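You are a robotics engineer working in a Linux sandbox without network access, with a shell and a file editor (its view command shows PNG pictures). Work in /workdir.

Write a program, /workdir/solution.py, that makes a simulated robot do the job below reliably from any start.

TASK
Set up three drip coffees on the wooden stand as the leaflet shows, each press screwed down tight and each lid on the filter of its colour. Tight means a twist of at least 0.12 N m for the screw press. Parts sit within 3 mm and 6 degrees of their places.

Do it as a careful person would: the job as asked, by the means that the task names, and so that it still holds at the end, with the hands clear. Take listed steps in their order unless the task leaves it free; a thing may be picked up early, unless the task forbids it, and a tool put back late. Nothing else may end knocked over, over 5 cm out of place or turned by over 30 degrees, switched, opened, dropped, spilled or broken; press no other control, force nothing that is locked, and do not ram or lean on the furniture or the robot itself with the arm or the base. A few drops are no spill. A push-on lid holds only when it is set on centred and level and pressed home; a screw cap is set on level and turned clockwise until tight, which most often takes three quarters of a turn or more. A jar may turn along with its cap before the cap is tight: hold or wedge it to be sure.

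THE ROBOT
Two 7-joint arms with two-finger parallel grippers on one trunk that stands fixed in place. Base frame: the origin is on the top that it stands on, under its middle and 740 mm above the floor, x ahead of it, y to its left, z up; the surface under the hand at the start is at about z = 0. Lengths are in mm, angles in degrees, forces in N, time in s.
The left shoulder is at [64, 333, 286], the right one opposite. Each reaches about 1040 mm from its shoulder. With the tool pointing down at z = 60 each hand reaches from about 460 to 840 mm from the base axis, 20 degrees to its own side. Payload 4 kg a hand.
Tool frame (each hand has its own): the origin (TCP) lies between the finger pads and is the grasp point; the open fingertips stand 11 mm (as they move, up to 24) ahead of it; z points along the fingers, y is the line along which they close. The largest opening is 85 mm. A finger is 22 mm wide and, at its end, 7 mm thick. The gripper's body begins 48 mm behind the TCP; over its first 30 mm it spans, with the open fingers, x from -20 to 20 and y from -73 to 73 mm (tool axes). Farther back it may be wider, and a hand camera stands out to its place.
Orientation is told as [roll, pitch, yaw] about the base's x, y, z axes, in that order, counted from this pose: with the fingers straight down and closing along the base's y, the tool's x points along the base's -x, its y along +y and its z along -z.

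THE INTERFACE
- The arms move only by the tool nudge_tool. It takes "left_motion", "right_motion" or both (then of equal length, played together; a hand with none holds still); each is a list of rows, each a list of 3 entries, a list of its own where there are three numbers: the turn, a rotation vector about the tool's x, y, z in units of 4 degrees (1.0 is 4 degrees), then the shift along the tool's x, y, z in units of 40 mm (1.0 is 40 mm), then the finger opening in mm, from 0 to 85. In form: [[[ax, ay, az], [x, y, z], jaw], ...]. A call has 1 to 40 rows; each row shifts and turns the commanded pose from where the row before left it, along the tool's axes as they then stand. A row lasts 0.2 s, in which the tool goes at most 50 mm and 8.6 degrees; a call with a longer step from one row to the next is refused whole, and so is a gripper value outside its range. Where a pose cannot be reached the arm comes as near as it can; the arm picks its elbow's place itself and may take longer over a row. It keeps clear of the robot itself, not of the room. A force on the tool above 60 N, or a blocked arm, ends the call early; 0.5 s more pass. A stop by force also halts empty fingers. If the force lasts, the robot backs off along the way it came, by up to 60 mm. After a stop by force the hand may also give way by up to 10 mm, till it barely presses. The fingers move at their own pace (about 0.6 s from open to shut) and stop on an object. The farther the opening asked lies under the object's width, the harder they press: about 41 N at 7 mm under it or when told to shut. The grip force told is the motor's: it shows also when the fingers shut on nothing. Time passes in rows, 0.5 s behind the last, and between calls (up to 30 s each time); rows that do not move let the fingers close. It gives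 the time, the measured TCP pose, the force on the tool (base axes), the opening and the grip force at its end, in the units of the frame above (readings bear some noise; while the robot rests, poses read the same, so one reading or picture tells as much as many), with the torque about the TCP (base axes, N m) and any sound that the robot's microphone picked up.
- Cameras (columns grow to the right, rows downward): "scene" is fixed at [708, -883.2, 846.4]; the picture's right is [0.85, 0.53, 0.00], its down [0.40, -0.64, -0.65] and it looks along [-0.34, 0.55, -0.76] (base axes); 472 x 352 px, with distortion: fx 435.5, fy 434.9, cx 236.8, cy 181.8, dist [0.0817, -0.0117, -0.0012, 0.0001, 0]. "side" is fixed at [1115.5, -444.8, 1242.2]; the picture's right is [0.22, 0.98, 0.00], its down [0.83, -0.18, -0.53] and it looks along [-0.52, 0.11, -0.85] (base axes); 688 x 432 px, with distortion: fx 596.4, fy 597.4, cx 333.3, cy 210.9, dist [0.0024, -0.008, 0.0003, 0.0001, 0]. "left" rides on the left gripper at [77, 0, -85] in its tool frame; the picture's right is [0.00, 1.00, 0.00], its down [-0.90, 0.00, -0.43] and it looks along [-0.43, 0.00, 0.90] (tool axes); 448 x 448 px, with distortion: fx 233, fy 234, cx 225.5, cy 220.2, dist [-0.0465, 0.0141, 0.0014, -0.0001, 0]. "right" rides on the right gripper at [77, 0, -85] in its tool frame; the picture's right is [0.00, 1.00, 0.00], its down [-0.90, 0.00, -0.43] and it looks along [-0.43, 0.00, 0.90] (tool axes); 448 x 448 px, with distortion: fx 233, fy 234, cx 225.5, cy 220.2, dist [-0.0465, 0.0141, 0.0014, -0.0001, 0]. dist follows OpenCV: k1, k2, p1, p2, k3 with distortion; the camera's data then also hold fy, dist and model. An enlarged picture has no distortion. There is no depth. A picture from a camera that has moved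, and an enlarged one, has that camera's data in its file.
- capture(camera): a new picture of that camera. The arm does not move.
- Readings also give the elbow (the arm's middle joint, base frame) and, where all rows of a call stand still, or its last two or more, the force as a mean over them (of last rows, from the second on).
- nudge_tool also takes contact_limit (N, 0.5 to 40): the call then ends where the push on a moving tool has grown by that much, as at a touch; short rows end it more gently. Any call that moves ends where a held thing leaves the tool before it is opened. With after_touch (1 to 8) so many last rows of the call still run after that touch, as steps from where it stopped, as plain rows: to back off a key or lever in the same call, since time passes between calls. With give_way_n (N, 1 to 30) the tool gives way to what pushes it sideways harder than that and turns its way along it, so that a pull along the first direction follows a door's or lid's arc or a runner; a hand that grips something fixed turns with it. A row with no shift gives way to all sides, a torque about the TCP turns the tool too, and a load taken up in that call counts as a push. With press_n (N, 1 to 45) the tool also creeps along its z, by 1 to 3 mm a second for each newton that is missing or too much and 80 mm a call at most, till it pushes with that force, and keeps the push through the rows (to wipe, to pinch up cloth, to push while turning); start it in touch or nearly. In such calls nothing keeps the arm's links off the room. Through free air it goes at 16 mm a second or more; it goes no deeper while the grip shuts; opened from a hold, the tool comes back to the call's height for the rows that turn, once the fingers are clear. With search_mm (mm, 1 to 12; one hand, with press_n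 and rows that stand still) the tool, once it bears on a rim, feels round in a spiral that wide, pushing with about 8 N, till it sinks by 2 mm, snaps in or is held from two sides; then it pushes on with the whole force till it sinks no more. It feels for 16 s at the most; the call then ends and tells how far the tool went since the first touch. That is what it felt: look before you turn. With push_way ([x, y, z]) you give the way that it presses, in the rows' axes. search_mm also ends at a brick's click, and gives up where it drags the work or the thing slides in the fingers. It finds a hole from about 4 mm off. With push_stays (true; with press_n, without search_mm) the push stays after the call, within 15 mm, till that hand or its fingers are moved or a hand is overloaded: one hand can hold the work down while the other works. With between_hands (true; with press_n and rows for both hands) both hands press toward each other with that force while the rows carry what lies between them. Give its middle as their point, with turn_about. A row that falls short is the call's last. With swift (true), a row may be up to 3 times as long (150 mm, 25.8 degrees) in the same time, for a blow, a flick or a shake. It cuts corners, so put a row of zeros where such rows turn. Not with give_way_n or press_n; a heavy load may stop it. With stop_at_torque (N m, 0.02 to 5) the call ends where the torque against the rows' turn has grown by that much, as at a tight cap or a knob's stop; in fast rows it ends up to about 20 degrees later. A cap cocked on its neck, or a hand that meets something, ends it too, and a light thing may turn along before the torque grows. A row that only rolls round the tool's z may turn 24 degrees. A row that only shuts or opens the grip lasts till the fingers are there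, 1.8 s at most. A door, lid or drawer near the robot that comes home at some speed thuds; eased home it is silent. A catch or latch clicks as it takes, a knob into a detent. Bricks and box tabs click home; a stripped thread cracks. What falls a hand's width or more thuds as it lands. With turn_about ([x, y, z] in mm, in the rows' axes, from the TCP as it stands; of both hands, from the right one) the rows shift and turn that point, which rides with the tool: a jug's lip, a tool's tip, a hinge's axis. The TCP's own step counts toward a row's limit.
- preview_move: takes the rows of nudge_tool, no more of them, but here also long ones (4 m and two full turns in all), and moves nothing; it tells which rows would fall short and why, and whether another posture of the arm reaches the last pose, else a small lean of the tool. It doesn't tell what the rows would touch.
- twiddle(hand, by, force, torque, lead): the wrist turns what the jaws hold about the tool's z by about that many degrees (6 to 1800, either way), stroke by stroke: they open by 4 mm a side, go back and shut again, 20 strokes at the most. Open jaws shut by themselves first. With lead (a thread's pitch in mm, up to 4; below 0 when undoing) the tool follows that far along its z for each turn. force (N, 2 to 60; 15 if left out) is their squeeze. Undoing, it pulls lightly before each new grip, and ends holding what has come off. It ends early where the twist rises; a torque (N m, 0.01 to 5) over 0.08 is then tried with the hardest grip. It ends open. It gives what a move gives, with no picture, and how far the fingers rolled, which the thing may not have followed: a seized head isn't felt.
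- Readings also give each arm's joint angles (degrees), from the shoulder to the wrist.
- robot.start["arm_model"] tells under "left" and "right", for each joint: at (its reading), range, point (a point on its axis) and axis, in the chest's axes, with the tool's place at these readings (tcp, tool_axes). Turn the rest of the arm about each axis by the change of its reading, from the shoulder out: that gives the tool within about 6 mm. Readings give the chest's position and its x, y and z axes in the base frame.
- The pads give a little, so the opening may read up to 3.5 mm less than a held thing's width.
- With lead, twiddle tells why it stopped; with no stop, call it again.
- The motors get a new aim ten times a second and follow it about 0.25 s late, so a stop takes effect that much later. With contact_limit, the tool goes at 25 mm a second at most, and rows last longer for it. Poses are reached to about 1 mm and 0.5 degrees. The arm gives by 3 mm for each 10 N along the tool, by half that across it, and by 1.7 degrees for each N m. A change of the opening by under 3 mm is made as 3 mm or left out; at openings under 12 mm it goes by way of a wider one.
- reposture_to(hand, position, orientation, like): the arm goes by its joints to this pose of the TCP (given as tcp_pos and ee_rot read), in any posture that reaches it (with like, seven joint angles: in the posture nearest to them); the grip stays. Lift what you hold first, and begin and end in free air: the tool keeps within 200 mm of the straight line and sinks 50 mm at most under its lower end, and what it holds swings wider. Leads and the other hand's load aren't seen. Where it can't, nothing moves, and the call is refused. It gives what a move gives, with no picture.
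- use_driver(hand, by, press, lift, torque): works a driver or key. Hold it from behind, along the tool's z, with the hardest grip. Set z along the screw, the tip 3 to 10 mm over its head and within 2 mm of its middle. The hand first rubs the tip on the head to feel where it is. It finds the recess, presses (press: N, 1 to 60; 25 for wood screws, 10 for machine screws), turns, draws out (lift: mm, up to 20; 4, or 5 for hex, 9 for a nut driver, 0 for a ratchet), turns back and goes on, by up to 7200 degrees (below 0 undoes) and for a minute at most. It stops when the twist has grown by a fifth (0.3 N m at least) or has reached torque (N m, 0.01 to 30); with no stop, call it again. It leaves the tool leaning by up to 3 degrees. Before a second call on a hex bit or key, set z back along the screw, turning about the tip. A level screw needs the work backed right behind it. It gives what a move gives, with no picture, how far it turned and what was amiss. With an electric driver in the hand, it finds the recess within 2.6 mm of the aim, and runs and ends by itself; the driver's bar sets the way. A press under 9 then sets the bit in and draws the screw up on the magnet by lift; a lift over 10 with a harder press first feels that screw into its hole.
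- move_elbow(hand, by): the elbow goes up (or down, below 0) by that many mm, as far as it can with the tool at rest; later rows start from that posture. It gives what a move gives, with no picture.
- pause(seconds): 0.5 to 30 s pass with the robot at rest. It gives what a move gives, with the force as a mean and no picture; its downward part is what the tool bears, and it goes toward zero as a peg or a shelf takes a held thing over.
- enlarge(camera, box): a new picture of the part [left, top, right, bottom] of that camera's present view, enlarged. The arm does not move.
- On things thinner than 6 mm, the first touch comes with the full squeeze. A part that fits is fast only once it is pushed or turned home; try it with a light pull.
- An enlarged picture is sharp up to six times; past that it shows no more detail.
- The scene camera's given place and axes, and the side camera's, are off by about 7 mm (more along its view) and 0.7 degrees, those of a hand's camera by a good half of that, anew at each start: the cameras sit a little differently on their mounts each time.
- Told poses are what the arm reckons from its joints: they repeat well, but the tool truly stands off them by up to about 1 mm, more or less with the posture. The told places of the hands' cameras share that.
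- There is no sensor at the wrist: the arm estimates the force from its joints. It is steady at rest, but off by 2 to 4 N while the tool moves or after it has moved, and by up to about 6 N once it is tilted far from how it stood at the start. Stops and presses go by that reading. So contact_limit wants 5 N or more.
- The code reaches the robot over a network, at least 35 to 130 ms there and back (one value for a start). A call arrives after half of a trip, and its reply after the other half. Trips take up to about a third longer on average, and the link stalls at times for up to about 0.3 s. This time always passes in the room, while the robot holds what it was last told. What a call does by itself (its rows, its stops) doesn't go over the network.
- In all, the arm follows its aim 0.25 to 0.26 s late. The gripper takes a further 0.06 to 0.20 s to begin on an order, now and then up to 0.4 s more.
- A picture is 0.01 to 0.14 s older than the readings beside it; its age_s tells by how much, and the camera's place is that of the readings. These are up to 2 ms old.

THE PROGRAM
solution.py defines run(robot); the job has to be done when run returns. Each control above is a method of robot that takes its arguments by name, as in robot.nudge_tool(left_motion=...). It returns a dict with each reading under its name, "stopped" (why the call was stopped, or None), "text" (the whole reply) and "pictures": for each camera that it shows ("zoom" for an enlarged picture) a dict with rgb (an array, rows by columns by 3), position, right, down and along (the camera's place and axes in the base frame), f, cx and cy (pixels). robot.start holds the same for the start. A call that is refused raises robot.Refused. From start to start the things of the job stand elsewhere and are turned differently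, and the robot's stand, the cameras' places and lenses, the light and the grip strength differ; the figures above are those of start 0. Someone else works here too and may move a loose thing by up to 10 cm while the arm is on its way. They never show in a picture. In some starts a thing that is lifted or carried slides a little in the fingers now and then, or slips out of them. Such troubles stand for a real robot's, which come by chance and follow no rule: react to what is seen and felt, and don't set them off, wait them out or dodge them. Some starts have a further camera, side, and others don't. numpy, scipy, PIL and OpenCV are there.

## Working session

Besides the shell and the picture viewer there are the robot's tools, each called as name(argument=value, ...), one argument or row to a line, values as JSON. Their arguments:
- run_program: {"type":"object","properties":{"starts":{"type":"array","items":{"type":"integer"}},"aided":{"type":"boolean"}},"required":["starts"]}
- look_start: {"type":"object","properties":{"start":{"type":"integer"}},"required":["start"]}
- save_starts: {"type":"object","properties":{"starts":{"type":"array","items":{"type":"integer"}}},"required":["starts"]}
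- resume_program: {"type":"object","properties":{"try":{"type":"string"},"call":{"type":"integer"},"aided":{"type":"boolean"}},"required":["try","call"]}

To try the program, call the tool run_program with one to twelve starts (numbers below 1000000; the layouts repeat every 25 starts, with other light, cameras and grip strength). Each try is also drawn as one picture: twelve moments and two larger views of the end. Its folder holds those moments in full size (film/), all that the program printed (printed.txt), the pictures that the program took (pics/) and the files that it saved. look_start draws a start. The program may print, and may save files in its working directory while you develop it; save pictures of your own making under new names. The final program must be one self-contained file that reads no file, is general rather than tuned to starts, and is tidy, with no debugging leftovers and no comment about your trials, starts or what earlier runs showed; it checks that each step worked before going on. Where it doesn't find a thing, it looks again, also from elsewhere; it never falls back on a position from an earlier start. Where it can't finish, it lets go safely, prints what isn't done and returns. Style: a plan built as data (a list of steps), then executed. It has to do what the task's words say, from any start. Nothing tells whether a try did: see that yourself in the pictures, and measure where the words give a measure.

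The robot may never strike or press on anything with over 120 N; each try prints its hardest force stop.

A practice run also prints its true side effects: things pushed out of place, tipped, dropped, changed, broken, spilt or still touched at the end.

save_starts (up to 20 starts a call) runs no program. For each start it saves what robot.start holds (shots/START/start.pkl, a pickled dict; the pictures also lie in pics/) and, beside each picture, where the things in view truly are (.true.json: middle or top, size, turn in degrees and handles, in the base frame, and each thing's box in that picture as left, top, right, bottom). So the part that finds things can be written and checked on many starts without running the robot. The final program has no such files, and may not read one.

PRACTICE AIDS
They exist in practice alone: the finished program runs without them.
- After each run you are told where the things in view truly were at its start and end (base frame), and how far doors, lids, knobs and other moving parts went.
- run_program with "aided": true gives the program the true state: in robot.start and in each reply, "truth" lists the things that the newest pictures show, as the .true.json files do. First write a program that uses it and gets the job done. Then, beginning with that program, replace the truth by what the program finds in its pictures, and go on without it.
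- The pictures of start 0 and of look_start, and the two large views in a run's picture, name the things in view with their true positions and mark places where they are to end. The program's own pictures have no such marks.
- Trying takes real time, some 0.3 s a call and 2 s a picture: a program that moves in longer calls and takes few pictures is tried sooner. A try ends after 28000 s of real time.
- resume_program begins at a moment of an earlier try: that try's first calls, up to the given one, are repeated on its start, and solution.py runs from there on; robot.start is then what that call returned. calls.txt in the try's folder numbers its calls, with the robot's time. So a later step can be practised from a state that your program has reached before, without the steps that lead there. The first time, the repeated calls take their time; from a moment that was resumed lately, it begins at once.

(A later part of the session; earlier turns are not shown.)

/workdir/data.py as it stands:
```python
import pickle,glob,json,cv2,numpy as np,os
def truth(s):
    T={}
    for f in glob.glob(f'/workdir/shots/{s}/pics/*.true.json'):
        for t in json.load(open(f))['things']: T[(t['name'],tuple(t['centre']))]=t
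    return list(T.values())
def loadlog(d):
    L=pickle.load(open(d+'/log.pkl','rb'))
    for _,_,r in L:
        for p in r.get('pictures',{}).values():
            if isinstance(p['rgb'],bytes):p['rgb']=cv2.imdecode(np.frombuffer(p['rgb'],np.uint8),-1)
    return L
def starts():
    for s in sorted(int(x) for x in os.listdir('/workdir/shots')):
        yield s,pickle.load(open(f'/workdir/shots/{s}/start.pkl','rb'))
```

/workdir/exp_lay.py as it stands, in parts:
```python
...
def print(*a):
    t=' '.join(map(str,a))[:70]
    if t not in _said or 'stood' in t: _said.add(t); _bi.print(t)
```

run_program(
  starts=[51,62,100,102,103,104,105,106,107,108,109,111],
  aided=true,
)

```text
start 51: the program ran to its end; ended at 1370 s after 826 calls; force stops 0; side effects: none; picture: runs/031_start51/film.png
truly, at the start (base frame, mm): coffee stand middle [339.0, -184.0, 11.0], turned -46.0 degrees; milk glass middle [346.0, -4.0, 43.0], turned 64.0 degrees; red drip filter middle [200.0, 47.0, 30.0], turned 115.0 degrees; red filter lid middle [737.0, -272.0, 17.0], turned 58.0 degrees; milk glass middle [430.0, -109.0, 43.0], turned -96.0 degrees; gold drip filter middle [173.0, 199.0, 30.0], turned -45.0 degrees; gold filter lid middle [704.0, -452.0, 17.0], turned 154.0 degrees; milk glass middle [413.0, 73.0, 43.0], turned 139.0 degrees; teal drip filter middle [130.0, -178.0, 30.0], turned -118.0 degrees; teal filter lid middle [469.0, -472.0, 17.0], turned -106.0 degrees; screw press middle [527.0, -187.0, 23.0], turned -49.0 degrees; screw press middle [393.0, -381.0, 23.0], turned 142.0 degrees; screw press middle [541.0, -77.0, 23.0], turned 62.0 degrees; leaflet middle [589.0, 130.0, 133.0], turned -47.0 degrees
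truly, at the end (base frame, mm): coffee stand middle [339.0, -184.0, 11.0], turned -47.0 degrees; milk glass middle [419.0, -267.0, 53.0], turned 10.0 degrees; red drip filter middle [261.0, -101.0, 119.0], turned 133.0 degrees; red filter lid middle [262.0, -102.0, 160.0], turned 102.0 degrees; milk glass middle [261.0, -101.0, 53.0], turned -130.0 degrees; gold drip filter middle [340.0, -185.0, 119.0], turned -47.0 degrees; gold filter lid middle [341.0, -184.0, 160.0], turned -161.0 degrees; milk glass middle [340.0, -184.0, 53.0], turned 88.0 degrees; teal drip filter middle [419.0, -268.0, 119.0], turned -45.0 degrees; teal filter lid middle [419.0, -267.0, 160.0], turned -77.0 degrees; screw press middle [340.0, -185.0, 133.0], turned 135.0 degrees; screw press middle [419.0, -268.0, 133.0], turned 180.0 degrees; screw press middle [261.0, -101.0, 133.0], turned 104.0 degrees
calibrate the left camera: the red filter is not where it was
All three coffees are set up.

start 62: the program ran to its end; ended at 1313 s after 817 calls; force stops 0; side effects: none; picture: runs/031_start62/film.png
truly, at the start (base frame, mm): coffee stand middle [376.0, -210.0, 11.0], turned -49.0 degrees; milk glass middle [393.0, 55.0, 43.0], turned -103.0 degrees; red drip filter middle [218.0, 26.0, 30.0], turned -104.0 degrees; red filter lid middle [649.0, -324.0, 17.0], turned -40.0 degrees; milk glass middle [293.0, -324.0, 43.0], turned 52.0 degrees; gold drip filter middle [288.0, 199.0, 30.0], turned -69.0 degrees; gold filter lid middle [488.0, -490.0, 17.0], turned 162.0 degrees; milk glass middle [539.0, -191.0, 43.0], turned -58.0 degrees; teal drip filter middle [135.0, -176.0, 30.0], turned -111.0 degrees; teal filter lid middle [609.0, -431.0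, 17.0], turned -51.0 degrees; screw press middle [371.0, -400.0, 23.0], turned 93.0 degrees; screw press middle [783.0, -360.0, 23.0], turned 172.0 degrees; screw press middle [519.0, -80.0, 23.0], turned -179.0 degrees; leaflet middle [653.0, 54.0, 133.0], turned -40.0 degrees
truly, at the end (base frame, mm): coffee stand middle [376.0, -210.0, 11.0], turned -49.0 degrees; milk glass middle [300.0, -122.0, 53.0], turned -135.0 degrees; red drip filter middle [300.0, -122.0, 119.0], turned -49.0 degrees; red filter lid middle [301.0, -121.0, 160.0], turned 5.0 degrees; milk glass middle [451.0, -297.0, 53.0], turned 23.0 degrees; gold drip filter middle [378.0, -209.0, 119.0], turned 131.0 degrees; gold filter lid middle [379.0, -208.0, 160.0], turned -168.0 degrees; milk glass middle [378.0, -208.0, 53.0], turned -81.0 degrees; teal drip filter middle [451.0, -296.0, 119.0], turned -49.0 degrees; teal filter lid middle [452.0, -296.0, 160.0], turned -34.0 degrees; screw press middle [378.0, -209.0, 133.0], turned 146.0 degrees; screw press middle [451.0, -296.0, 133.0], turned 165.0 degrees; screw press middle [300.0, -122.0, 133.0], turned -64.0 degrees
All three coffees are set up.

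start 100: the program ran to its end; ended at 1444 s after 852 calls; force stops 0; side effects: none; picture: runs/031_start100/film.png
truly, at the start (base frame, mm): coffee stand middle [367.0, -190.0, 11.0], turned -49.0 degrees; milk glass middle [414.0, 41.0, 43.0], turned -92.0 degrees; red drip filter middle [160.0, 6.0, 30.0], turned -85.0 degrees; red filter lid middle [699.0, -354.0, 17.0], turned 32.0 degrees; milk glass middle [451.0, -110.0, 43.0], turned -48.0 degrees; gold drip filter middle [321.0, 179.0, 30.0], turned 82.0 degrees; gold filter lid middle [515.0, -535.0, 17.0], turned 150.0 degrees; milk glass middle [567.0, -211.0, 43.0], turned 19.0 degrees; teal drip filter middle [105.0, -140.0, 30.0], turned -44.0 degrees; teal filter lid middle [320.0, -446.0, 17.0], turned -150.0 degrees; screw press middle [537.0, -440.0, 23.0], turned 42.0 degrees; screw press middle [669.0, -253.0, 23.0], turned 152.0 degrees; screw press middle [217.0, -393.0, 23.0], turned 49.0 degrees; leaflet middle [661.0, 46.0, 133.0], turned -46.0 degrees
truly, at the end (base frame, mm): coffee stand middle [367.0, -189.0, 11.0], turned -49.0 degrees; milk glass middle [292.0, -102.0, 53.0], turned -124.0 degrees; red drip filter middle [292.0, -102.0, 119.0], turned 131.0 degrees; red filter lid middle [293.0, -102.0, 160.0], turned 77.0 degrees; milk glass middle [441.0, -277.0, 53.0], turned -108.0 degrees; gold drip filter middle [368.0, -188.0, 119.0], turned -50.0 degrees; gold filter lid middle [368.0, -188.0, 160.0], turned -150.0 degrees; milk glass middle [368.0, -188.0, 53.0], turned -3.0 degrees; teal drip filter middle [442.0, -277.0, 119.0], turned -55.0 degrees; teal filter lid middle [443.0, -276.0, 160.0], turned -106.0 degrees; screw press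 middle [292.0, -102.0, 133.0], turned -64.0 degrees; screw press middle [368.0, -188.0, 133.0], turned 145.0 degrees; screw press middle [442.0, -277.0, 133.0], turned -161.0 degrees
set press 3 in place: the left arm finds no clear way
set press 3 in place: the left arm finds no clear way
All three coffees are set up.

start 102: the program ran to its end; ended at 1089 s after 664 calls; force stops 0; side effects: none; picture: runs/031_start102/film.png
truly, at the start (base frame, mm): coffee stand middle [360.0, -206.0, 11.0], turned -45.0 degrees; milk glass middle [439.0, -130.0, 43.0], turned -134.0 degrees; red drip filter middle [150.0, 98.0, 30.0], turned 29.0 degrees; red filter lid middle [800.0, -186.0, 17.0], turned 61.0 degrees; milk glass middle [483.0, -29.0, 43.0], turned 123.0 degrees; gold drip filter middle [359.0, 56.0, 30.0], turned -19.0 degrees; gold filter lid middle [578.0, -478.0, 17.0], turned -93.0 degrees; milk glass middle [300.0, -389.0, 43.0], turned -118.0 degrees; teal drip filter middle [151.0, -203.0, 30.0], turned 128.0 degrees; teal filter lid middle [552.0, -350.0, 17.0], turned 128.0 degrees; screw press middle [409.0, -414.0, 23.0], turned 31.0 degrees; screw press middle [647.0, -305.0, 23.0], turned -13.0 degrees; screw press middle [742.0, -426.0, 23.0], turned 116.0 degrees; leaflet middle [615.0, 86.0, 133.0], turned -45.0 degrees
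truly, at the end (base frame, mm): coffee stand middle [360.0, -205.0, 11.0], turned -45.0 degrees; milk glass middle [360.0, -205.0, 53.0], turned -167.0 degrees; red drip filter middle [279.0, -123.0, 119.0], turned 15.0 degrees; red filter lid middle [800.0, -186.0, 17.0], turned 61.0 degrees; milk glass middle [280.0, -123.0, 53.0], turned 122.0 degrees; gold drip filter middle [360.0, -205.0, 119.0], turned 135.0 degrees; gold filter lid middle [360.0, -205.0, 160.0], turned -48.0 degrees; milk glass middle [441.0, -286.0, 53.0], turned -121.0 degrees; teal drip filter middle [441.0, -287.0, 119.0], turned 135.0 degrees; teal filter lid middle [441.0, -287.0, 160.0], turned 128.0 degrees; screw press middle [360.0, -205.0, 133.0], turned 165.0 degrees; screw press middle [441.0, -287.0, 133.0], turned 15.0 degrees; screw press middle [742.0, -426.0, 23.0], turned 116.0 degrees
set press 1 in place: the left arm finds no clear way
set press 1 in place: the left arm finds no clear way
set press 1 in place: the left arm finds no clear way
set press 1 in place: the left arm finds no clear way
set press 1 in place: the left arm finds no clear way
set press 1 in place: the left arm finds no clear way
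set press 1 in place: the left arm finds no clear way
set press 1 in place: the left arm finds no clear way
set press 1 in place: the left arm finds no clear way
set press 1 in place: the left arm finds no clear way
set press 2 in place: the left arm finds no clear way
set press 2 in place: the left arm finds no clear way
set press 2 in place: the left arm finds no clear way
set press 2 in place: the left arm finds no clear way
set press 2 in place: the left arm finds no clear way
set press 2 in place: the left arm finds no clear way
set press 2 in place: the left arm finds no clear way
set press 2 in place: the left arm finds no clear way
Not done: set press 1 in place; screw press 1 tight; set lid 1 in place

start 103: the program ran to its end; ended at 1337 s after 803 calls; force stops 0; side effects: none; picture: runs/031_start103/film.png
truly, at the start (base frame, mm): coffee stand middle [289.0, -135.0, 11.0], turned -45.0 degrees; milk glass middle [424.0, 83.0, 43.0], turned 44.0 degrees; red drip filter middle [113.0, 47.0, 30.0], turned -34.0 degrees; red filter lid middle [640.0, -192.0, 17.0], turned -139.0 degrees; milk glass middle [330.0, 149.0, 43.0], turned -146.0 degrees; gold drip filter middle [200.0, 239.0, 30.0], turned -64.0 degrees; gold filter lid middle [438.0, -104.0, 17.0], turned -40.0 degrees; milk glass middle [515.0, -12.0, 43.0], turned 59.0 degrees; teal drip filter middle [359.0, -26.0, 30.0], turned -138.0 degrees; teal filter lid middle [220.0, -274.0, 17.0], turned -124.0 degrees; screw press middle [453.0, -466.0, 23.0], turned 81.0 degrees; screw press middle [449.0, -323.0, 23.0], turned 75.0 degrees; screw press middle [558.0, -87.0, 23.0], turned -41.0 degrees; leaflet middle [555.0, 172.0, 133.0], turned -46.0 degrees
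truly, at the end (base frame, mm): coffee stand middle [290.0, -134.0, 11.0], turned -45.0 degrees; milk glass middle [289.0, -133.0, 53.0], turned -8.0 degrees; red drip filter middle [209.0, -51.0, 119.0], turned 135.0 degrees; red filter lid middle [209.0, -50.0, 160.0], turned -93.0 degrees; milk glass middle [371.0, -214.0, 53.0], turned 153.0 degrees; gold drip filter middle [288.0, -133.0, 119.0], turned -45.0 degrees; gold filter lid middle [288.0, -134.0, 160.0], turned -40.0 degrees; milk glass middle [209.0, -51.0, 53.0], turned 72.0 degrees; teal drip filter middle [371.0, -213.0, 119.0], turned -45.0 degrees; teal filter lid middle [371.0, -214.0, 160.0], turned -109.0 degrees; screw press middle [371.0, -213.0, 133.0], turned 120.0 degrees; screw press middle [209.0, -51.0, 133.0], turned 164.0 degrees; leaflet middle [555.0, 172.0, 133.0], turned -46.0 degrees
All three coffees are set up.

start 104: the program ran to its end; ended at 1417 s after 880 calls; force stops 0; side effects: none; picture: runs/031_start104/film.png
truly, at the start (base frame, mm): coffee stand middle [289.0, -206.0, 11.0], turned -45.0 degrees; milk glass middle [45.0, -159.0, 43.0], turned 86.0 degrees; red drip filter middle [126.0, -5.0, 30.0], turned 46.0 degrees; red filter lid middle [593.0, -199.0, 17.0], turned -91.0 degrees; milk glass middle [494.0, -342.0, 43.0], turned -12.0 degrees; gold drip filter middle [395.0, -80.0, 30.0], turned -66.0 degrees; gold filter lid middle [491.0, -481.0, 17.0], turned -126.0 degrees; milk glass middle [243.0, -347.0, 43.0], turned 41.0 degrees; teal drip filter middle [300.0, 93.0, 30.0], turned -61.0 degrees; teal filter lid middle [562.0, -406.0, 17.0], turned -45.0 degrees; screw press middle [468.0, -621.0, 23.0], turned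 -127.0 degrees; screw press middle [290.0, -461.0, 23.0], turned -50.0 degrees; screw press middle [669.0, -421.0, 23.0], turned 171.0 degrees; leaflet middle [636.0, 0.0, 133.0], turned -45.0 degrees
truly, at the end (base frame, mm): coffee stand middle [289.0, -205.0, 11.0], turned -45.0 degrees; milk glass middle [209.0, -124.0, 53.0], turned 114.0 degrees; red drip filter middle [209.0, -124.0, 119.0], turned -45.0 degrees; red filter lid middle [209.0, -123.0, 160.0], turned -46.0 degrees; milk glass middle [370.0, -287.0, 53.0], turned -57.0 degrees; gold drip filter middle [289.0, -206.0, 119.0], turned -46.0 degrees; gold filter lid middle [290.0, -206.0, 160.0], turned -81.0 degrees; milk glass middle [289.0, -205.0, 53.0], turned 22.0 degrees; teal drip filter middle [370.0, -286.0, 119.0], turned -45.0 degrees; teal filter lid middle [371.0, -287.0, 160.0], turned -15.0 degrees; screw press middle [289.0, -206.0, 133.0], turned -116.0 degrees; screw press middle [370.0, -286.0, 133.0], turned 121.0 degrees; screw press middle [209.0, -124.0, 133.0], turned 120.0 degrees
set glass 2 in place: the right arm was stopped: stopped in row 8 (right hand): the held thing left the tool; the commanded pose is now the measured one
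All three coffees are set up.

start 105: the program ran to its end; ended at 1446 s after 859 calls; force stops 0; side effects: none; picture: runs/031_start105/film.png
truly, at the start (base frame, mm): coffee stand middle [428.0, -214.0, 11.0], turned 53.0 degrees; milk glass middle [262.0, 21.0, 43.0], turned 165.0 degrees; red drip filter middle [125.0, -7.0, 30.0], turned -79.0 degrees; red filter lid middle [639.0, -222.0, 17.0], turned 111.0 degrees; milk glass middle [376.0, 16.0, 43.0], turned 27.0 degrees; gold drip filter middle [80.0, 181.0, 30.0], turned -125.0 degrees; gold filter lid middle [722.0, -92.0, 17.0], turned 48.0 degrees; milk glass middle [627.0, 145.0, 43.0], turned 87.0 degrees; teal drip filter middle [169.0, -181.0, 30.0], turned 25.0 degrees; teal filter lid middle [621.0, 20.0, 17.0], turned -63.0 degrees; screw press middle [781.0, 21.0, 23.0], turned -12.0 degrees; screw press middle [487.0, 82.0, 23.0], turned 135.0 degrees; screw press middle [749.0, 197.0, 23.0], turned 22.0 degrees; leaflet middle [395.0, 311.0, 133.0], turned 0.0 degrees
truly, at the end (base frame, mm): coffee stand middle [428.0, -214.0, 11.0], turned 53.0 degrees; milk glass middle [429.0, -214.0, 53.0], turned 92.0 degrees; red drip filter middle [359.0, -305.0, 119.0], turned 53.0 degrees; red filter lid middle [359.0, -305.0, 160.0], turned 96.0 degrees; milk glass middle [359.0, -306.0, 53.0], turned -44.0 degrees; gold drip filter middle [429.0, -214.0, 119.0], turned 52.0 degrees; gold filter lid middle [429.0, -213.0, 160.0], turned 48.0 degrees; milk glass middle [497.0, -122.0, 53.0], turned 17.0 degrees; teal drip filter middle [497.0, -122.0, 119.0], turned -126.0 degrees; teal filter lid middle [497.0, -121.0, 160.0], turned -64.0 degrees;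 screw press middle [497.0, -122.0, 133.0], turned -91.0 degrees; screw press middle [359.0, -305.0, 133.0], turned 82.0 degrees; screw press middle [429.0, -214.0, 133.0], turned 127.0 degrees; leaflet middle [395.0, 311.0, 133.0], turned 0.0 degrees
set filter 3 in place: the left arm was stopped: stopped in row 6 (left hand): the held thing left the tool; the commanded pose is now the measured one
All three coffees are set up.

start 106: the program ran to its end; ended at 1502 s after 885 calls; force stops 0; side effects: none; picture: runs/031_start106/film.png
truly, at the start (base frame, mm): coffee stand middle [372.0, -203.0, 11.0], turned -47.0 degrees; milk glass middle [210.0, -217.0, 43.0], turned -174.0 degrees; red drip filter middle [130.0, -82.0, 30.0], turned 126.0 degrees; red filter lid middle [582.0, -217.0, 17.0], turned 43.0 degrees; milk glass middle [735.0, -299.0, 43.0], turned -95.0 degrees; gold drip filter middle [226.0, 105.0, 30.0], turned 23.0 degrees; gold filter lid middle [507.0, -464.0, 17.0], turned -163.0 degrees; milk glass middle [493.0, -14.0, 43.0], turned 45.0 degrees; teal drip filter middle [302.0, -308.0, 30.0], turned 49.0 degrees; teal filter lid middle [642.0, -519.0, 17.0], turned -98.0 degrees; screw press middle [379.0, -420.0, 23.0], turned 63.0 degrees; screw press middle [572.0, -376.0, 23.0], turned 137.0 degrees; screw press middle [431.0, -91.0, 23.0], turned -156.0 degrees; leaflet middle [631.0, 71.0, 133.0], turned -46.0 degrees
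truly, at the end (base frame, mm): coffee stand middle [371.0, -202.0, 11.0], turned -48.0 degrees; milk glass middle [450.0, -285.0, 53.0], turned -55.0 degrees; red drip filter middle [294.0, -118.0, 119.0], turned -48.0 degrees; red filter lid middle [294.0, -118.0, 160.0], turned 73.0 degrees; milk glass middle [372.0, -200.0, 53.0], turned -98.0 degrees; gold drip filter middle [372.0, -201.0, 119.0], turned -47.0 degrees; gold filter lid middle [372.0, -200.0, 160.0], turned -133.0 degrees; milk glass middle [294.0, -118.0, 53.0], turned 1.0 degrees; teal drip filter middle [450.0, -286.0, 119.0], turned -48.0 degrees; teal filter lid middle [450.0, -285.0, 160.0], turned -83.0 degrees; screw press middle [450.0, -286.0, 133.0], turned 103.0 degrees; screw press middle [294.0, -118.0, 133.0], turned 27.0 degrees; screw press middle [372.0, -201.0, 133.0], turned 179.0 degrees
set glass 2 in place: the glass is not where it was
All three coffees are set up.

start 107: the program ran to its end; ended at 1391 s after 878 calls; force stops 0; side effects: none; picture: runs/031_start107/film.png
truly, at the start (base frame, mm): coffee stand middle [358.0, -192.0, 11.0], turned -48.0 degrees; milk glass middle [328.0, 28.0, 43.0], turned 6.0 degrees; red drip filter middle [110.0, 119.0, 30.0], turned 119.0 degrees; red filter lid middle [587.0, -246.0, 17.0], turned -148.0 degrees; milk glass middle [398.0, -57.0, 43.0], turned 165.0 degrees; gold drip filter middle [275.0, 217.0, 30.0], turned 47.0 degrees; gold filter lid middle [212.0, -407.0, 17.0], turned 180.0 degrees; milk glass middle [499.0, -160.0, 43.0], turned -23.0 degrees; teal drip filter middle [142.0, -180.0, 30.0], turned 27.0 degrees; teal filter lid middle [746.0, -285.0, 17.0], turned 50.0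 degrees; screw press middle [651.0, -470.0, 23.0], turned -3.0 degrees; screw press middle [553.0, -437.0, 23.0], turned 112.0 degrees; screw press middle [680.0, -345.0, 23.0], turned 121.0 degrees; leaflet middle [621.0, 85.0, 133.0], turned -42.0 degrees
truly, at the end (base frame, mm): coffee stand middle [358.0, -192.0, 11.0], turned -48.0 degrees; milk glass middle [437.0, -276.0, 53.0], turned -72.0 degrees; red drip filter middle [282.0, -108.0, 119.0], turned 132.0 degrees; red filter lid middle [283.0, -108.0, 160.0], turned -118.0 degrees; milk glass middle [282.0, -107.0, 53.0], turned 127.0 degrees; gold drip filter middle [358.0, -192.0, 119.0], turned -47.0 degrees; gold filter lid middle [358.0, -192.0, 160.0], turned -150.0 degrees; milk glass middle [358.0, -192.0, 53.0], turned -54.0 degrees; teal drip filter middle [437.0, -277.0, 119.0], turned -48.0 degrees; teal filter lid middle [437.0, -277.0, 160.0], turned 65.0 degrees; screw press middle [358.0, -192.0, 133.0], turned -17.0 degrees; screw press middle [282.0, -108.0, 133.0], turned -77.0 degrees; screw press middle [437.0, -277.0, 133.0], turned 42.0 degrees
All three coffees are set up.

start 108: the program ran to its end; ended at 1337 s after 817 calls; force stops 0; side effects: none; picture: runs/031_start108/film.png
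truly, at the start (base frame, mm): coffee stand middle [302.0, -123.0, 11.0], turned -45.0 degrees; milk glass middle [285.0, 71.0, 43.0], turned -42.0 degrees; red drip filter middle [161.0, 196.0, 30.0], turned 33.0 degrees; red filter lid middle [485.0, -486.0, 17.0], turned -130.0 degrees; milk glass middle [130.0, -193.0, 43.0], turned -37.0 degrees; gold drip filter middle [395.0, 19.0, 30.0], turned -108.0 degrees; gold filter lid middle [509.0, -277.0, 17.0], turned -130.0 degrees; milk glass middle [241.0, -433.0, 43.0], turned -126.0 degrees; teal drip filter middle [106.0, 86.0, 30.0], turned -132.0 degrees; teal filter lid middle [613.0, -227.0, 17.0], turned -165.0 degrees; screw press middle [271.0, -340.0, 23.0], turned -49.0 degrees; screw press middle [386.0, -360.0, 23.0], turned -74.0 degrees; screw press middle [765.0, -266.0, 23.0], turned -139.0 degrees; leaflet middle [577.0, 141.0, 133.0], turned -43.0 degrees
truly, at the end (base frame, mm): coffee stand middle [303.0, -122.0, 11.0], turned -45.0 degrees; milk glass middle [223.0, -40.0, 53.0], turned -43.0 degrees; red drip filter middle [222.0, -41.0, 119.0], turned 135.0 degrees; red filter lid middle [222.0, -41.0, 160.0], turned -55.0 degrees; milk glass middle [303.0, -122.0, 53.0], turned -125.0 degrees; gold drip filter middle [304.0, -123.0, 119.0], turned 135.0 degrees; gold filter lid middle [304.0, -123.0, 160.0], turned -85.0 degrees; milk glass middle [383.0, -204.0, 53.0], turned -100.0 degrees; teal drip filter middle [383.0, -205.0, 119.0], turned -47.0 degrees; teal filter lid middle [383.0, -205.0, 160.0], turned -165.0 degrees; screw press middle [383.0, -205.0, 133.0], turned 58.0 degrees; screw press middle [222.0, -41.0, 133.0], turned 164.0 degrees; screw press middle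 [304.0, -123.0, 133.0], turned 150.0 degrees; leaflet middle [577.0, 141.0, 133.0], turned -43.0 degrees
All three coffees are set up.

start 109: the program ran to its end; ended at 3448 s after 2418 calls; force stops 0; side effects: none; picture: runs/031_start109/film.png
truly, at the start (base frame, mm): coffee stand middle [297.0, -211.0, 11.0], turned -44.0 degrees; milk glass middle [506.0, -121.0, 43.0], turned -121.0 degrees; red drip filter middle [149.0, 47.0, 30.0], turned -47.0 degrees; red filter lid middle [579.0, -524.0, 17.0], turned 10.0 degrees; milk glass middle [415.0, -46.0, 43.0], turned -47.0 degrees; gold drip filter middle [330.0, 44.0, 30.0], turned 36.0 degrees; gold filter lid middle [319.0, -543.0, 17.0], turned -37.0 degrees; milk glass middle [546.0, -352.0, 43.0], turned 91.0 degrees; teal drip filter middle [19.0, -152.0, 30.0], turned -60.0 degrees; teal filter lid middle [289.0, -414.0, 17.0], turned -53.0 degrees; screw press middle [228.0, -328.0, 23.0], turned -24.0 degrees; screw press middle [648.0, -282.0, 23.0], turned 45.0 degrees; screw press middle [461.0, -210.0, 23.0], turned -4.0 degrees; leaflet middle [573.0, 65.0, 133.0], turned -45.0 degrees
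truly, at the end (base frame, mm): coffee stand middle [292.0, -211.0, 11.0], turned -46.0 degrees; milk glass middle [292.0, -211.0, 53.0], turned -113.0 degrees; red drip filter middle [212.0, -130.0, 119.0], turned 134.0 degrees; red filter lid middle [213.0, -130.0, 160.0], turned 85.0 degrees; milk glass middle [212.0, -129.0, 53.0], turned -116.0 degrees; gold drip filter middle [291.0, -211.0, 119.0], turned -52.0 degrees; gold filter lid middle [319.0, -543.0, 17.0], turned -37.0 degrees; milk glass middle [373.0, -293.0, 53.0], turned 90.0 degrees; teal drip filter middle [373.0, -293.0, 119.0], turned 92.0 degrees; teal filter lid middle [289.0, -414.0, 17.0], turned -53.0 degrees; screw press middle [207.0, 58.0, 23.0], turned 95.0 degrees; screw press middle [212.0, -130.0, 133.0], turned -76.0 degrees; screw press middle [291.0, -211.0, 133.0], turned -97.0 degrees; leaflet middle [573.0, 65.0, 133.0], turned -45.0 degrees
set filter 3 in place: the left arm was stopped: stopped in row 4 (left hand): the held thing left the tool; the commanded pose is now the measured one
set press 2 in place: the right arm was stopped: stopped in row 4 (right hand): the held thing left the tool; the commanded pose is now the measured one
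screw press 2 tight: the press takes a twist of only 0.08 N m
screw press 2 tight: the press takes a twist of only -0.04 N m
screw press 2 tight: the press takes a twist of only 0.02 N m
screw press 2 tight: the press takes a twist of only -0.03 N m
screw press 2 tight: the press takes a twist of only -0.00 N m
screw press 2 tight: the press takes a twist of only 0.01 N m
screw press 2 tight: the press takes a twist of only -0.01 N m
screw press 2 tight: the press takes a twist of only -0.00 N m
screw press 2 tight: the press takes a twist of only 0.06 N m
screw press 2 tight: the press takes a twist of only 0.01 N m
set press 3 in place: the teal filter is not where it was
set press 3 in place: the left arm was stopped: stopped in row 25 (left hand): the held thing left the tool; the commanded pose is now the measured one
set press 3 in place: no loose press is to be seen
set press 3 in place: the press had to be laid down elsewhere first
set press 3 in place: the right arm finds no clear way
set press 3 in place: the teal filter is not where it was
set press 3 in place: the teal filter is not where it was
set press 3 in place: the teal filter is not where it was
set press 3 in place: the teal filter is not where it was
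set press 3 in place: the teal filter is not where it was
set lid 1 in place: the press caught on its way in
Not done: screw press 2 tight; set press 3 in place; screw press 3 tight; set lid 2 in place; set lid 3 in place

start 111: the program ran to its end; ended at 1385 s after 878 calls; force stops 0; side effects: none; picture: runs/031_start111/film.png
truly, at the start (base frame, mm): coffee stand middle [360.0, -206.0, 11.0], turned -45.0 degrees; milk glass middle [405.0, 17.0, 43.0], turned -113.0 degrees; red drip filter middle [208.0, 34.0, 30.0], turned 112.0 degrees; red filter lid middle [793.0, -250.0, 17.0], turned -53.0 degrees; milk glass middle [556.0, -403.0, 43.0], turned -124.0 degrees; gold drip filter middle [332.0, 207.0, 30.0], turned -177.0 degrees; gold filter lid middle [448.0, -501.0, 17.0], turned 100.0 degrees; milk glass middle [393.0, -411.0, 43.0], turned 34.0 degrees; teal drip filter middle [101.0, -187.0, 30.0], turned 59.0 degrees; teal filter lid middle [572.0, -603.0, 17.0], turned -104.0 degrees; screw press middle [506.0, -155.0, 23.0], turned -125.0 degrees; screw press middle [680.0, -378.0, 23.0], turned -166.0 degrees; screw press middle [625.0, -204.0, 23.0], turned -156.0 degrees; leaflet middle [636.0, 87.0, 133.0], turned -44.0 degrees
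truly, at the end (base frame, mm): coffee stand middle [360.0, -206.0, 11.0], turned -45.0 degrees; milk glass middle [280.0, -125.0, 53.0], turned -157.0 degrees; red drip filter middle [280.0, -125.0, 119.0], turned 136.0 degrees; red filter lid middle [281.0, -126.0, 160.0], turned 52.0 degrees; milk glass middle [361.0, -206.0, 53.0], turned -123.0 degrees; gold drip filter middle [361.0, -206.0, 119.0], turned 134.0 degrees; gold filter lid middle [362.0, -206.0, 160.0], turned 145.0 degrees; milk glass middle [442.0, -288.0, 53.0], turned 33.0 degrees; teal drip filter middle [442.0, -289.0, 119.0], turned 135.0 degrees; teal filter lid middle [443.0, -289.0, 160.0], turned -74.0 degrees; screw press middle [361.0, -206.0, 133.0], turned 120.0 degrees; screw press middle [442.0, -289.0, 133.0], turned 166.0 degrees; screw press middle [280.0, -125.0, 133.0], turned -74.0 degrees
screw press 1 tight: the filter does not show round the fingers
All three coffees are set up.
```

```bash
cd /workdir; grep -n "###\|choose " runs/031_start102/lines.txt | sed -n 14,50p | cut -c1-150; cat replay.py
```

```text
276:  # choose right gold filter [357.6,54.2,0.0] yaw -19 tilt 0.0 w 59.6 polar [ 52. 486.  45. -41.   0.   0.]
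306:### set_in_place ('filter', 2) cpu 57
307:  # choose left teal filter [148.1,-204.0,0.0] yaw -52 tilt 0.0 w 59.6 polar [-83. 504.  46.  31.   8.   0.]
346:### set_in_place ('press', 0) cpu 63
347:  # choose right press [643.9,-309.2,0.0] yaw -13 tilt 0.0 w 6.8 polar [  2. 584.  56. -15.   0.   0.]
348:### TROUBLE the left arm finds no clear way
349:### recover  cpu 66
350:### set_in_place ('press', 0) cpu 66
351:  # choose right press [405.6,-416.8,0.0] yaw 31 tilt 0.0 w 6.8 polar [-14. 356.  56.  45.   0.   0.]
352:### TROUBLE the left arm finds no clear way
353:### recover  cpu 71
354:### set_in_place ('press', 0) cpu 71
355:  # choose right press [738.1,-428.7,0.0] yaw -64 tilt 0.0 w 6.8 polar [ -8. 685.  56. -56.   0.   0.]
356:### TROUBLE the left arm finds no clear way
357:### recover  cpu 77
358:### set_in_place ('press', 0) cpu 77
359:  # choose right press [643.9,-309.2,0.0] yaw -13 tilt 0.0 w 21.8 polar [  2. 584.  56.  75.   0.   0.]
360:### TROUBLE the left arm finds no clear way
361:### recover  cpu 81
362:### set_in_place ('press', 0) cpu 81
363:  # choose right press [405.6,-416.8,0.0] yaw 31 tilt 0.0 w 21.8 polar [-19. 390.  57. -41.  -8.   0.]
364:### TROUBLE the left arm finds no clear way
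365:### recover  cpu 86
366:### set_in_place ('press', 0) cpu 86
367:  # choose right press [738.1,-428.7,0.0] yaw -64 tilt 0.0 w 6.8 polar [ -5. 661.  58. 121.  -8.   0.]
368:### TROUBLE the left arm finds no clear way
369:### recover  cpu 90
370:### set_in_place ('press', 0) cpu 90
371:  # choose right press [643.9,-309.2,0.0] yaw -13 tilt 0.0 w 6.8 polar [  2. 584.  56. -15.   0.   0.]
372:### TROUBLE the left arm finds no clear way
373:### recover  cpu 94
374:### set_in_place ('press', 0) cpu 94
375:  # choose right press [405.6,-416.8,0.0] yaw 31 tilt 0.0 w 6.8 polar [ -14.  356.   56. -135.    0.    0.]
376:### TROUBLE the left arm finds no clear way
377:### recover  cpu 98
378:### set_in_place ('press', 0) cpu 98
379:  # choose right press [643.9,-309.2,0.0] yaw -13 tilt 0.0 w 21.8 polar [   2.  584.   56. -105.    0.    0.]
"""replays a logged run through final.py; returns the Job as it stands when call `upto` is asked for or the step `until` begins"""
import sys; sys.path.insert(0,'/workdir')
import final as F, numpy as np
from data import loadlog
class Done(BaseException): pass
class Mock:
    class Refused(Exception): pass
    def __init__(s,L,upto): s.L=L; s.start=L[0][2]; s.n=0; s.upto=upto
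    def __getattr__(s,name):
        def f(**kw):
            if s.n>=s.upto: raise Done(name)
            if s.L[s.n+1][0]!=name: print('diverged at',s.n+1,name,s.L[s.n+1][0]); raise Done(name)
            s.n+=1; return s.L[s.n][2]
        return f
def replay(d,upto,stop_at_trouble=None):
    m=Mock(loadlog('/workdir/runs/'+d),upto); box={}
    at=F.attempt
    def attempt(robot,action,*a):
        if a and isinstance(a[0],F.Job): box['job']=a[0]
        r=at(robot,action,*a)
        if r and stop_at_trouble and stop_at_trouble in r.args[0]: box['trouble']=r; raise Done('trouble')
        return r
    F.attempt=attempt
    try: F.run(m)
    except Done as e: print('stopped at',m.n,e)
    finally: F.attempt=at
    return box['job'],box.get('trouble')
def frames(tr):
    tb=tr.__traceback__; out={}
    while tb: out[tb.tb_frame.f_code.co_name]=tb.tb_frame.f_locals; tb=tb.tb_next
    return out
```

```bash
cd /workdir && grep -n "###\|choose \|ear_turn\|## align\|## tighten" runs/031_start100/lines.txt | awk '/press., 2/{f=1} f' | cut -c1-150
```

```text
711:### set_in_place ('press', 2) cpu 63
712:  # choose left press [218.6,-393.0,0.0] yaw 49 tilt 0.0 w 6.8 polar [-69. 675.  59. -62.  22.   0.]
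715:### TROUBLE the left arm finds no clear way
716:### recover  cpu 66
717:### set_in_place ('press', 2) cpu 66
718:  # choose left press [218.6,-393.0,0.0] yaw 49 tilt 0.0 w 6.8 polar [-69. 675.  59. -62.  22.   0.]
719:### TROUBLE the left arm finds no clear way
720:### recover  cpu 70
721:### set_in_place ('press', 2) cpu 70
722:  # choose left press [218.6,-393.0,0.0] yaw 49 tilt 0.0 w 6.8 polar [-72. 693.  58. 121. -15.   0.]
744:  # ear_turn -89.4 TRUE [444.0, -277.0] z89.0 yaw -89.0 tilt 0
757:### screw_down (2,) cpu 75
763:  # ear_turn -86.8 TRUE [444.0, -276.0] z89.0 yaw -89.0 tilt 0
869:  # ear_turn -7.9 TRUE [444.0, -275.0] z89.0 yaw -8.0 tilt 0
873:  # ear_turn 82.3 TRUE [445.0, -276.0] z89.0 yaw -98.0 tilt 0
874:## tighten 0.053
906:## align -49.079708669429394
914:  # ear_turn -60.0 TRUE [443.0, -277.0] z89.0 yaw 120.0 tilt 0
923:  # ear_turn -42.9 TRUE [444.0, -276.0] z89.0 yaw -44.0 tilt 0
927:  # ear_turn -49.0 TRUE [443.0, -276.0] z89.0 yaw -50.0 tilt 0
933:  # ear_turn -50.8 TRUE [444.0, -276.0] z89.0 yaw -50.0 tilt 0
935:### set_in_place ('lid', 0) cpu 77
936:  # choose right red lid [697.7,-353.4,0.0] yaw 0 tilt 0.0 w 15.6 polar [ -2. 638.  46.   2.   0.   0.]
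952:  # ear_turn -49.5 TRUE [292.0, -102.0] z89.0 yaw 131.0 tilt 0
965:### set_in_place ('lid', 1) cpu 81
966:  # choose right gold lid [513.6,-534.7,0.0] yaw 0 tilt 0.0 w 15.6 polar [-24. 498.  46.  -6.   0.   0.]
986:  # ear_turn -49.4 TRUE [368.0, -188.0] z89.0 yaw -49.0 tilt 0
999:### set_in_place ('lid', 2) cpu 85
1000:  # choose right teal lid [321.5,-447.1,0.0] yaw -0 tilt 0.0 w 15.6 polar [-25. 332.  47.  -5.  -8.   0.]
1019:  # ear_turn -49.8 TRUE [444.0, -276.0] z89.0 yaw -50.0 tilt 0
1032:### clear_hands  cpu 89
```

```bash
cd /workdir && sed -n 1012,1040p runs/031_start100/lines.txt | sed "s/ q \[.*\]//" | cut -c1-210; sed -n 336,346p runs/031_start102/lines.txt | cut -c1-200; cat tmp/why.py
```

```text
835 nudge r 2  t 1417.9 [321.9, -446.9, 91.6] [0.0, -7.9, 149.8] F [-0.6, -2.5, 0.2] Tz 0.07 w 35.9 0.1 
836 nudge r 9 {'contact_limit': 7} t 1420.2 [322.3, -446.5, 47.4] [0.0, -8.0, 150.3] F [1.7, -1.9, 2.0] Tz 0.05 w 35.9 0.0 
837 nudge r 1  t 1421.4 [322.3, -446.5, 47.5] [0.0, -8.0, 150.3] F [1.7, -1.9, 2.0] Tz 0.04 w 15.5 27.0 
838 nudge r 4  t 1422.8 [322.3, -447.1, 93.0] [0.0, -8.0, 150.3] F [-1.5, -1.9, 0.2] Tz -0.04 w 15.5 26.8 
840 nudge r 25  t 1428.7 [358.3, -299.3, 222.0] [-0.2, 0.2, -165.1] F [1.0, -1.1, -1.1] Tz -0.12 w 15.5 26.9 
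841 enlarge {'camera': 'right', 'box': [126, 0, 322, 196]} 
  # locate filter [443.0,-276.0,89.7] yaw 129 tilt 0.1 agree 0.84 TRUE [444.0, -276.0] z89.0 yaw -50.0 tilt 0
  # ear_turn -49.8 TRUE [444.0, -276.0] z89.0 yaw -50.0 tilt 0
  # measure_seat [443.0,-276.0,143.0] yaw 130 tilt 0.0
843 nudge r 9  t 1431.3 [446.1, -275.6, 221.2] [0.1, -8.0, -165.1] F [-0.3, -1.8, -0.8] Tz -0.09 w 15.5 26.7 
844 enlarge {'camera': 'right', 'box': [147, 168, 301, 322]} 
  # locate lid [443.8,-276.4,174.1] yaw -165 tilt 0.2 agree 0.68 TRUE [444.0, -277.0] z174.0 yaw -105.0 tilt 0
  # measure_load hold [-2.5 -0.1 47. ]
845 nudge r 3  t 1433.1 [445.1, -275.6, 202.1] [0.1, -8.0, -165.1] F [1.1, -1.8, -0.2] Tz -0.13 w 15.5 26.5 
846 nudge r 8 {'contact_limit': 7} t 1435.2 [446.0, -275.1, 190.4] [0.0, -7.9, -165.1] F [-1.6, -0.2, 4.0] Tz -0.06 w 15.5 26.7 
847 nudge r 1  t 1436.4 [445.9, -274.8, 188.2] [0.0, -8.0, -165.1] F [0.6, 0.0, 0.2] Tz 0.16 w 35.7 0.1 
848 nudge r 3  t 1437.5 [446.1, -275.8, 234.0] [0.0, -7.9, -165.1] F [0.6, 0.2, 0.7] Tz -0.04 w 35.7 0.0 
849 nudge r 1  t 1438.9 [446.1, -275.7, 233.8] [0.0, -7.9, -165.1] F [0.7, 0.2, 0.8] Tz -0.05 w 85.3 0.0 
850 enlarge {'camera': 'right', 'box': [163, 149, 283, 269]} 
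  # locate lid [443.0,-275.7,143.2] yaw -165 tilt 0.1 agree 0.82 TRUE [443.0, -276.0] z143.0 yaw -106.0 tilt 0
### clear_hands  cpu 89
852 nudge r 22  t 1444.2 [159.2, -602.5, 370.5] [0.1, 0.0, 110.0] F [-1.3, -1.1, -0.6] Tz 0.03 w 85.3 0.1 
  # locate filter [441.6,-286.7,114.8] yaw 120 tilt 0.2 agree 0.97 TRUE [441.0, -287.0] z114.0 yaw 120.0 tilt 0
  # measure_load hold [-0.7 -0.  51.6]
236 nudge l 2  t 354.6 [442.3, -288.2, 152.6] [0.2, 7.9, 120.1] F [1.5, 1.6, -3.2] Tz 0.04 w 59.5 27.6 q [-10, 8, -1] 
237 nudge l 8 {'contact_limit': 7} t 356.8 [442.2, -288.2, 140.7] [0.1, 7.8, 120.1] F [1.1, 0.5, 2.0] Tz -0.02 w 59.5 27.2 q [-9, 8, -1] 
238 nudge l 1  t 358.0 [441.8, -287.5, 138.0] [0.1, 7.8, 120.1] F [2.1, -0.1, -0.8] Tz -0.06 w 84.8 0.0 q [-9, 8, -1] 
239 nudge l 3  t 359.1 [441.9, -287.4, 183.5] [0.1, 7.9, 120.1] F [-0.1, 1.3, -0.7] Tz -0.01 w 84.8 0.0 q [-9, 8, 0] 
240 nudge l 1  t 359.9 [441.9, -287.4, 183.2] [0.1, 7.8, 120.1] F [-0.1, 1.2, -0.7] Tz -0.01 w 84.8 0.1 q [-9, 8, 0] 
241 enlarge {'camera': 'left', 'box': [133, 153, 317, 337]} 
  # locate filter [441.4,-286.9,89.1] yaw 120 tilt 0.2 agree 0.99 TRUE [441.0, -288.0] z89.0 yaw 120.0 tilt 0
  # ear_turn -59.7 TRUE [441.0, -288.0] z89.0 yaw 120.0 tilt 0
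### set_in_place ('press', 0) cpu 63
import sys; sys.path.insert(0,'/workdir')
from replay import *
np.set_printoptions(precision=0,suppress=True,linewidth=200)
def parts(job,arm,pose):
    opening = arm.load.grip.width if arm.load else arm.jaw
    other=job.other(arm); load=arm.load
    hand = F.moved_balls(pose, np.vstack([F.hand_balls(opening), load.balls]) if load else F.hand_balls(opening))
    links=arm.links(pose); balls=np.vstack([hand,links])
    return dict(strain=round(arm.posture(pose)[2],2),room_h=round(job.room.clearance(hand)),room_l=round(job.room.clearance(links)),mast=round(F.gap_between(balls,F.MAST)-10),other=round(F.gap_between(balls,other.balls(other.pose))-10),col=round(F.gap_between(hand,arm.column())-10))
if __name__=='__main__':
    job,tr=replay(sys.argv[1],9999,sys.argv[2] if len(sys.argv)>2 else 'no clear way')
    fr=frames(tr); print(list(fr))
    L=fr['travel']; arm=L['arm']; print(arm.name,arm.polar(arm.pose),arm.polar(L['goal']),L['at_ends'], 'other',job.other(arm).pose[:3,3])
    print('start',parts(job,arm,arm.pose)); print('goal',parts(job,arm,L['goal']))
    for path in L['ways']:
        g=[job.gap_now(arm,p) for p in path]; i=int(np.argmin(g))
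        print(len(path),i,round(g[i],1),arm.polar(path[i]),parts(job,arm,path[i]))
```

```bash
cd /workdir && cat > tmp/earhist.py <<'E'
import sys; sys.path.insert(0,'/workdir')
from data import loadlog
import re
for d in sys.argv[1:]:
    L=loadlog('runs/'+d); first=None
    for l in open(f'runs/{d}/lines.txt'):
        m=re.match(r'(\d+) ',l)
        if m: n=int(m[1])
        if l.startswith("### set_in_place ('lid', 0)") and first is None: first=n
    if first is None: continue
    h={}
    for i in range(first-6,len(L)):
        for t in L[i][2].get('truth') or []:
            if t['name'].endswith('filter') or t['name'].endswith('stand'):
                y=round((t['yaw']+90)%180-90); a=h.setdefault(t['name'].split()[0],[])
                if not a or a[-1][1]!=y: a.append((i,y))
    print(d,h)
E
python3 tmp/earhist.py $(ls runs | grep "^03[1]_\|^027_")
```

```text
027_start50 {'coffee': [(770, -49)], 'red': [(770, -49)], 'gold': [(770, -49)], 'teal': [(770, -48)]}
027_start51 {'coffee': [(568, -47)], 'red': [(568, -47)], 'gold': [(568, 27)], 'teal': [(568, -46), (573, -47)]}
027_start52 {'coffee': [(744, -45)], 'red': [(744, -46)], 'gold': [(744, -45)], 'teal': [(744, -46)]}
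027_start53 {'coffee': [(741, -45)], 'red': [(741, -45)], 'gold': [(741, -45)], 'teal': [(741, -45)]}
027_start54 {'coffee': [(752, -45)], 'red': [(752, -45), (785, -46)], 'gold': [(752, -45)], 'teal': [(752, -45)]}
027_start55 {'coffee': [(809, 53)], 'red': [(809, 52), (839, 53)], 'gold': [(809, 52)], 'teal': [(809, 54)]}
027_start56 {'coffee': [(750, -48)], 'red': [(750, -49)], 'gold': [(750, -48)], 'teal': [(750, -48)]}
027_start57 {'coffee': [(727, -48)], 'red': [(727, -48)], 'gold': [(727, -48)], 'teal': [(727, -46), (732, -47)]}
027_start58 {'coffee': [(727, -45)], 'red': [(727, -45)], 'gold': [(727, -45)], 'teal': [(727, -45)]}
027_start59 {'coffee': [(790, -44)], 'red': [(790, -45)], 'gold': [(790, -44)], 'teal': [(790, -44)]}
027_start60 {'coffee': [(766, -45)], 'red': [(766, -45)], 'gold': [(766, -45)], 'teal': [(766, -44), (771, -45)]}
027_start62 {'coffee': [(604, -49)], 'red': [(604, -49)], 'gold': [(604, -48)], 'teal': [(604, -30)]}
031_start100 {'coffee': [(769, -49)], 'red': [(769, -49)], 'gold': [(769, -49), (850, -50)], 'teal': [(769, -50), (850, -55)]}
031_start103 {'coffee': [(713, -45)], 'red': [(713, -46), (745, -45)], 'gold': [(713, -45)], 'teal': [(713, -32), (715, -45)]}
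031_start104 {'coffee': [(793, -45)], 'red': [(793, -45)], 'gold': [(793, -46)], 'teal': [(793, -32), (795, -45)]}
031_start105 {'coffee': [(775, 53)], 'red': [(775, 53)], 'gold': [(775, 52)], 'teal': [(775, 54)]}
031_start106 {'coffee': [(802, -48)], 'red': [(802, -48)], 'gold': [(802, -47)], 'teal': [(802, -48)]}
031_start107 {'coffee': [(787, -48)], 'red': [(787, -48)], 'gold': [(787, -47)], 'teal': [(787, -48)]}
031_start108 {'coffee': [(735, -45)], 'red': [(735, -45)], 'gold': [(735, -45)], 'teal': [(735, -47)]}
031_start109 {'coffee': [(2363, -46)], 'red': [(2363, -46)], 'gold': [(2363, -52)], 'teal': [(2363, -88)]}
031_start111 {'coffee': [(794, -45)], 'red': [(794, -44)], 'gold': [(794, -46)], 'teal': [(794, -45)]}
031_start51 {'coffee': [(744, -47)], 'red': [(744, -47)], 'gold': [(744, -47)], 'teal': [(744, -46), (749, -45)]}
031_start62 {'coffee': [(733, -49)], 'red': [(733, -49)], 'gold': [(733, -49)], 'teal': [(733, -49)]}
```

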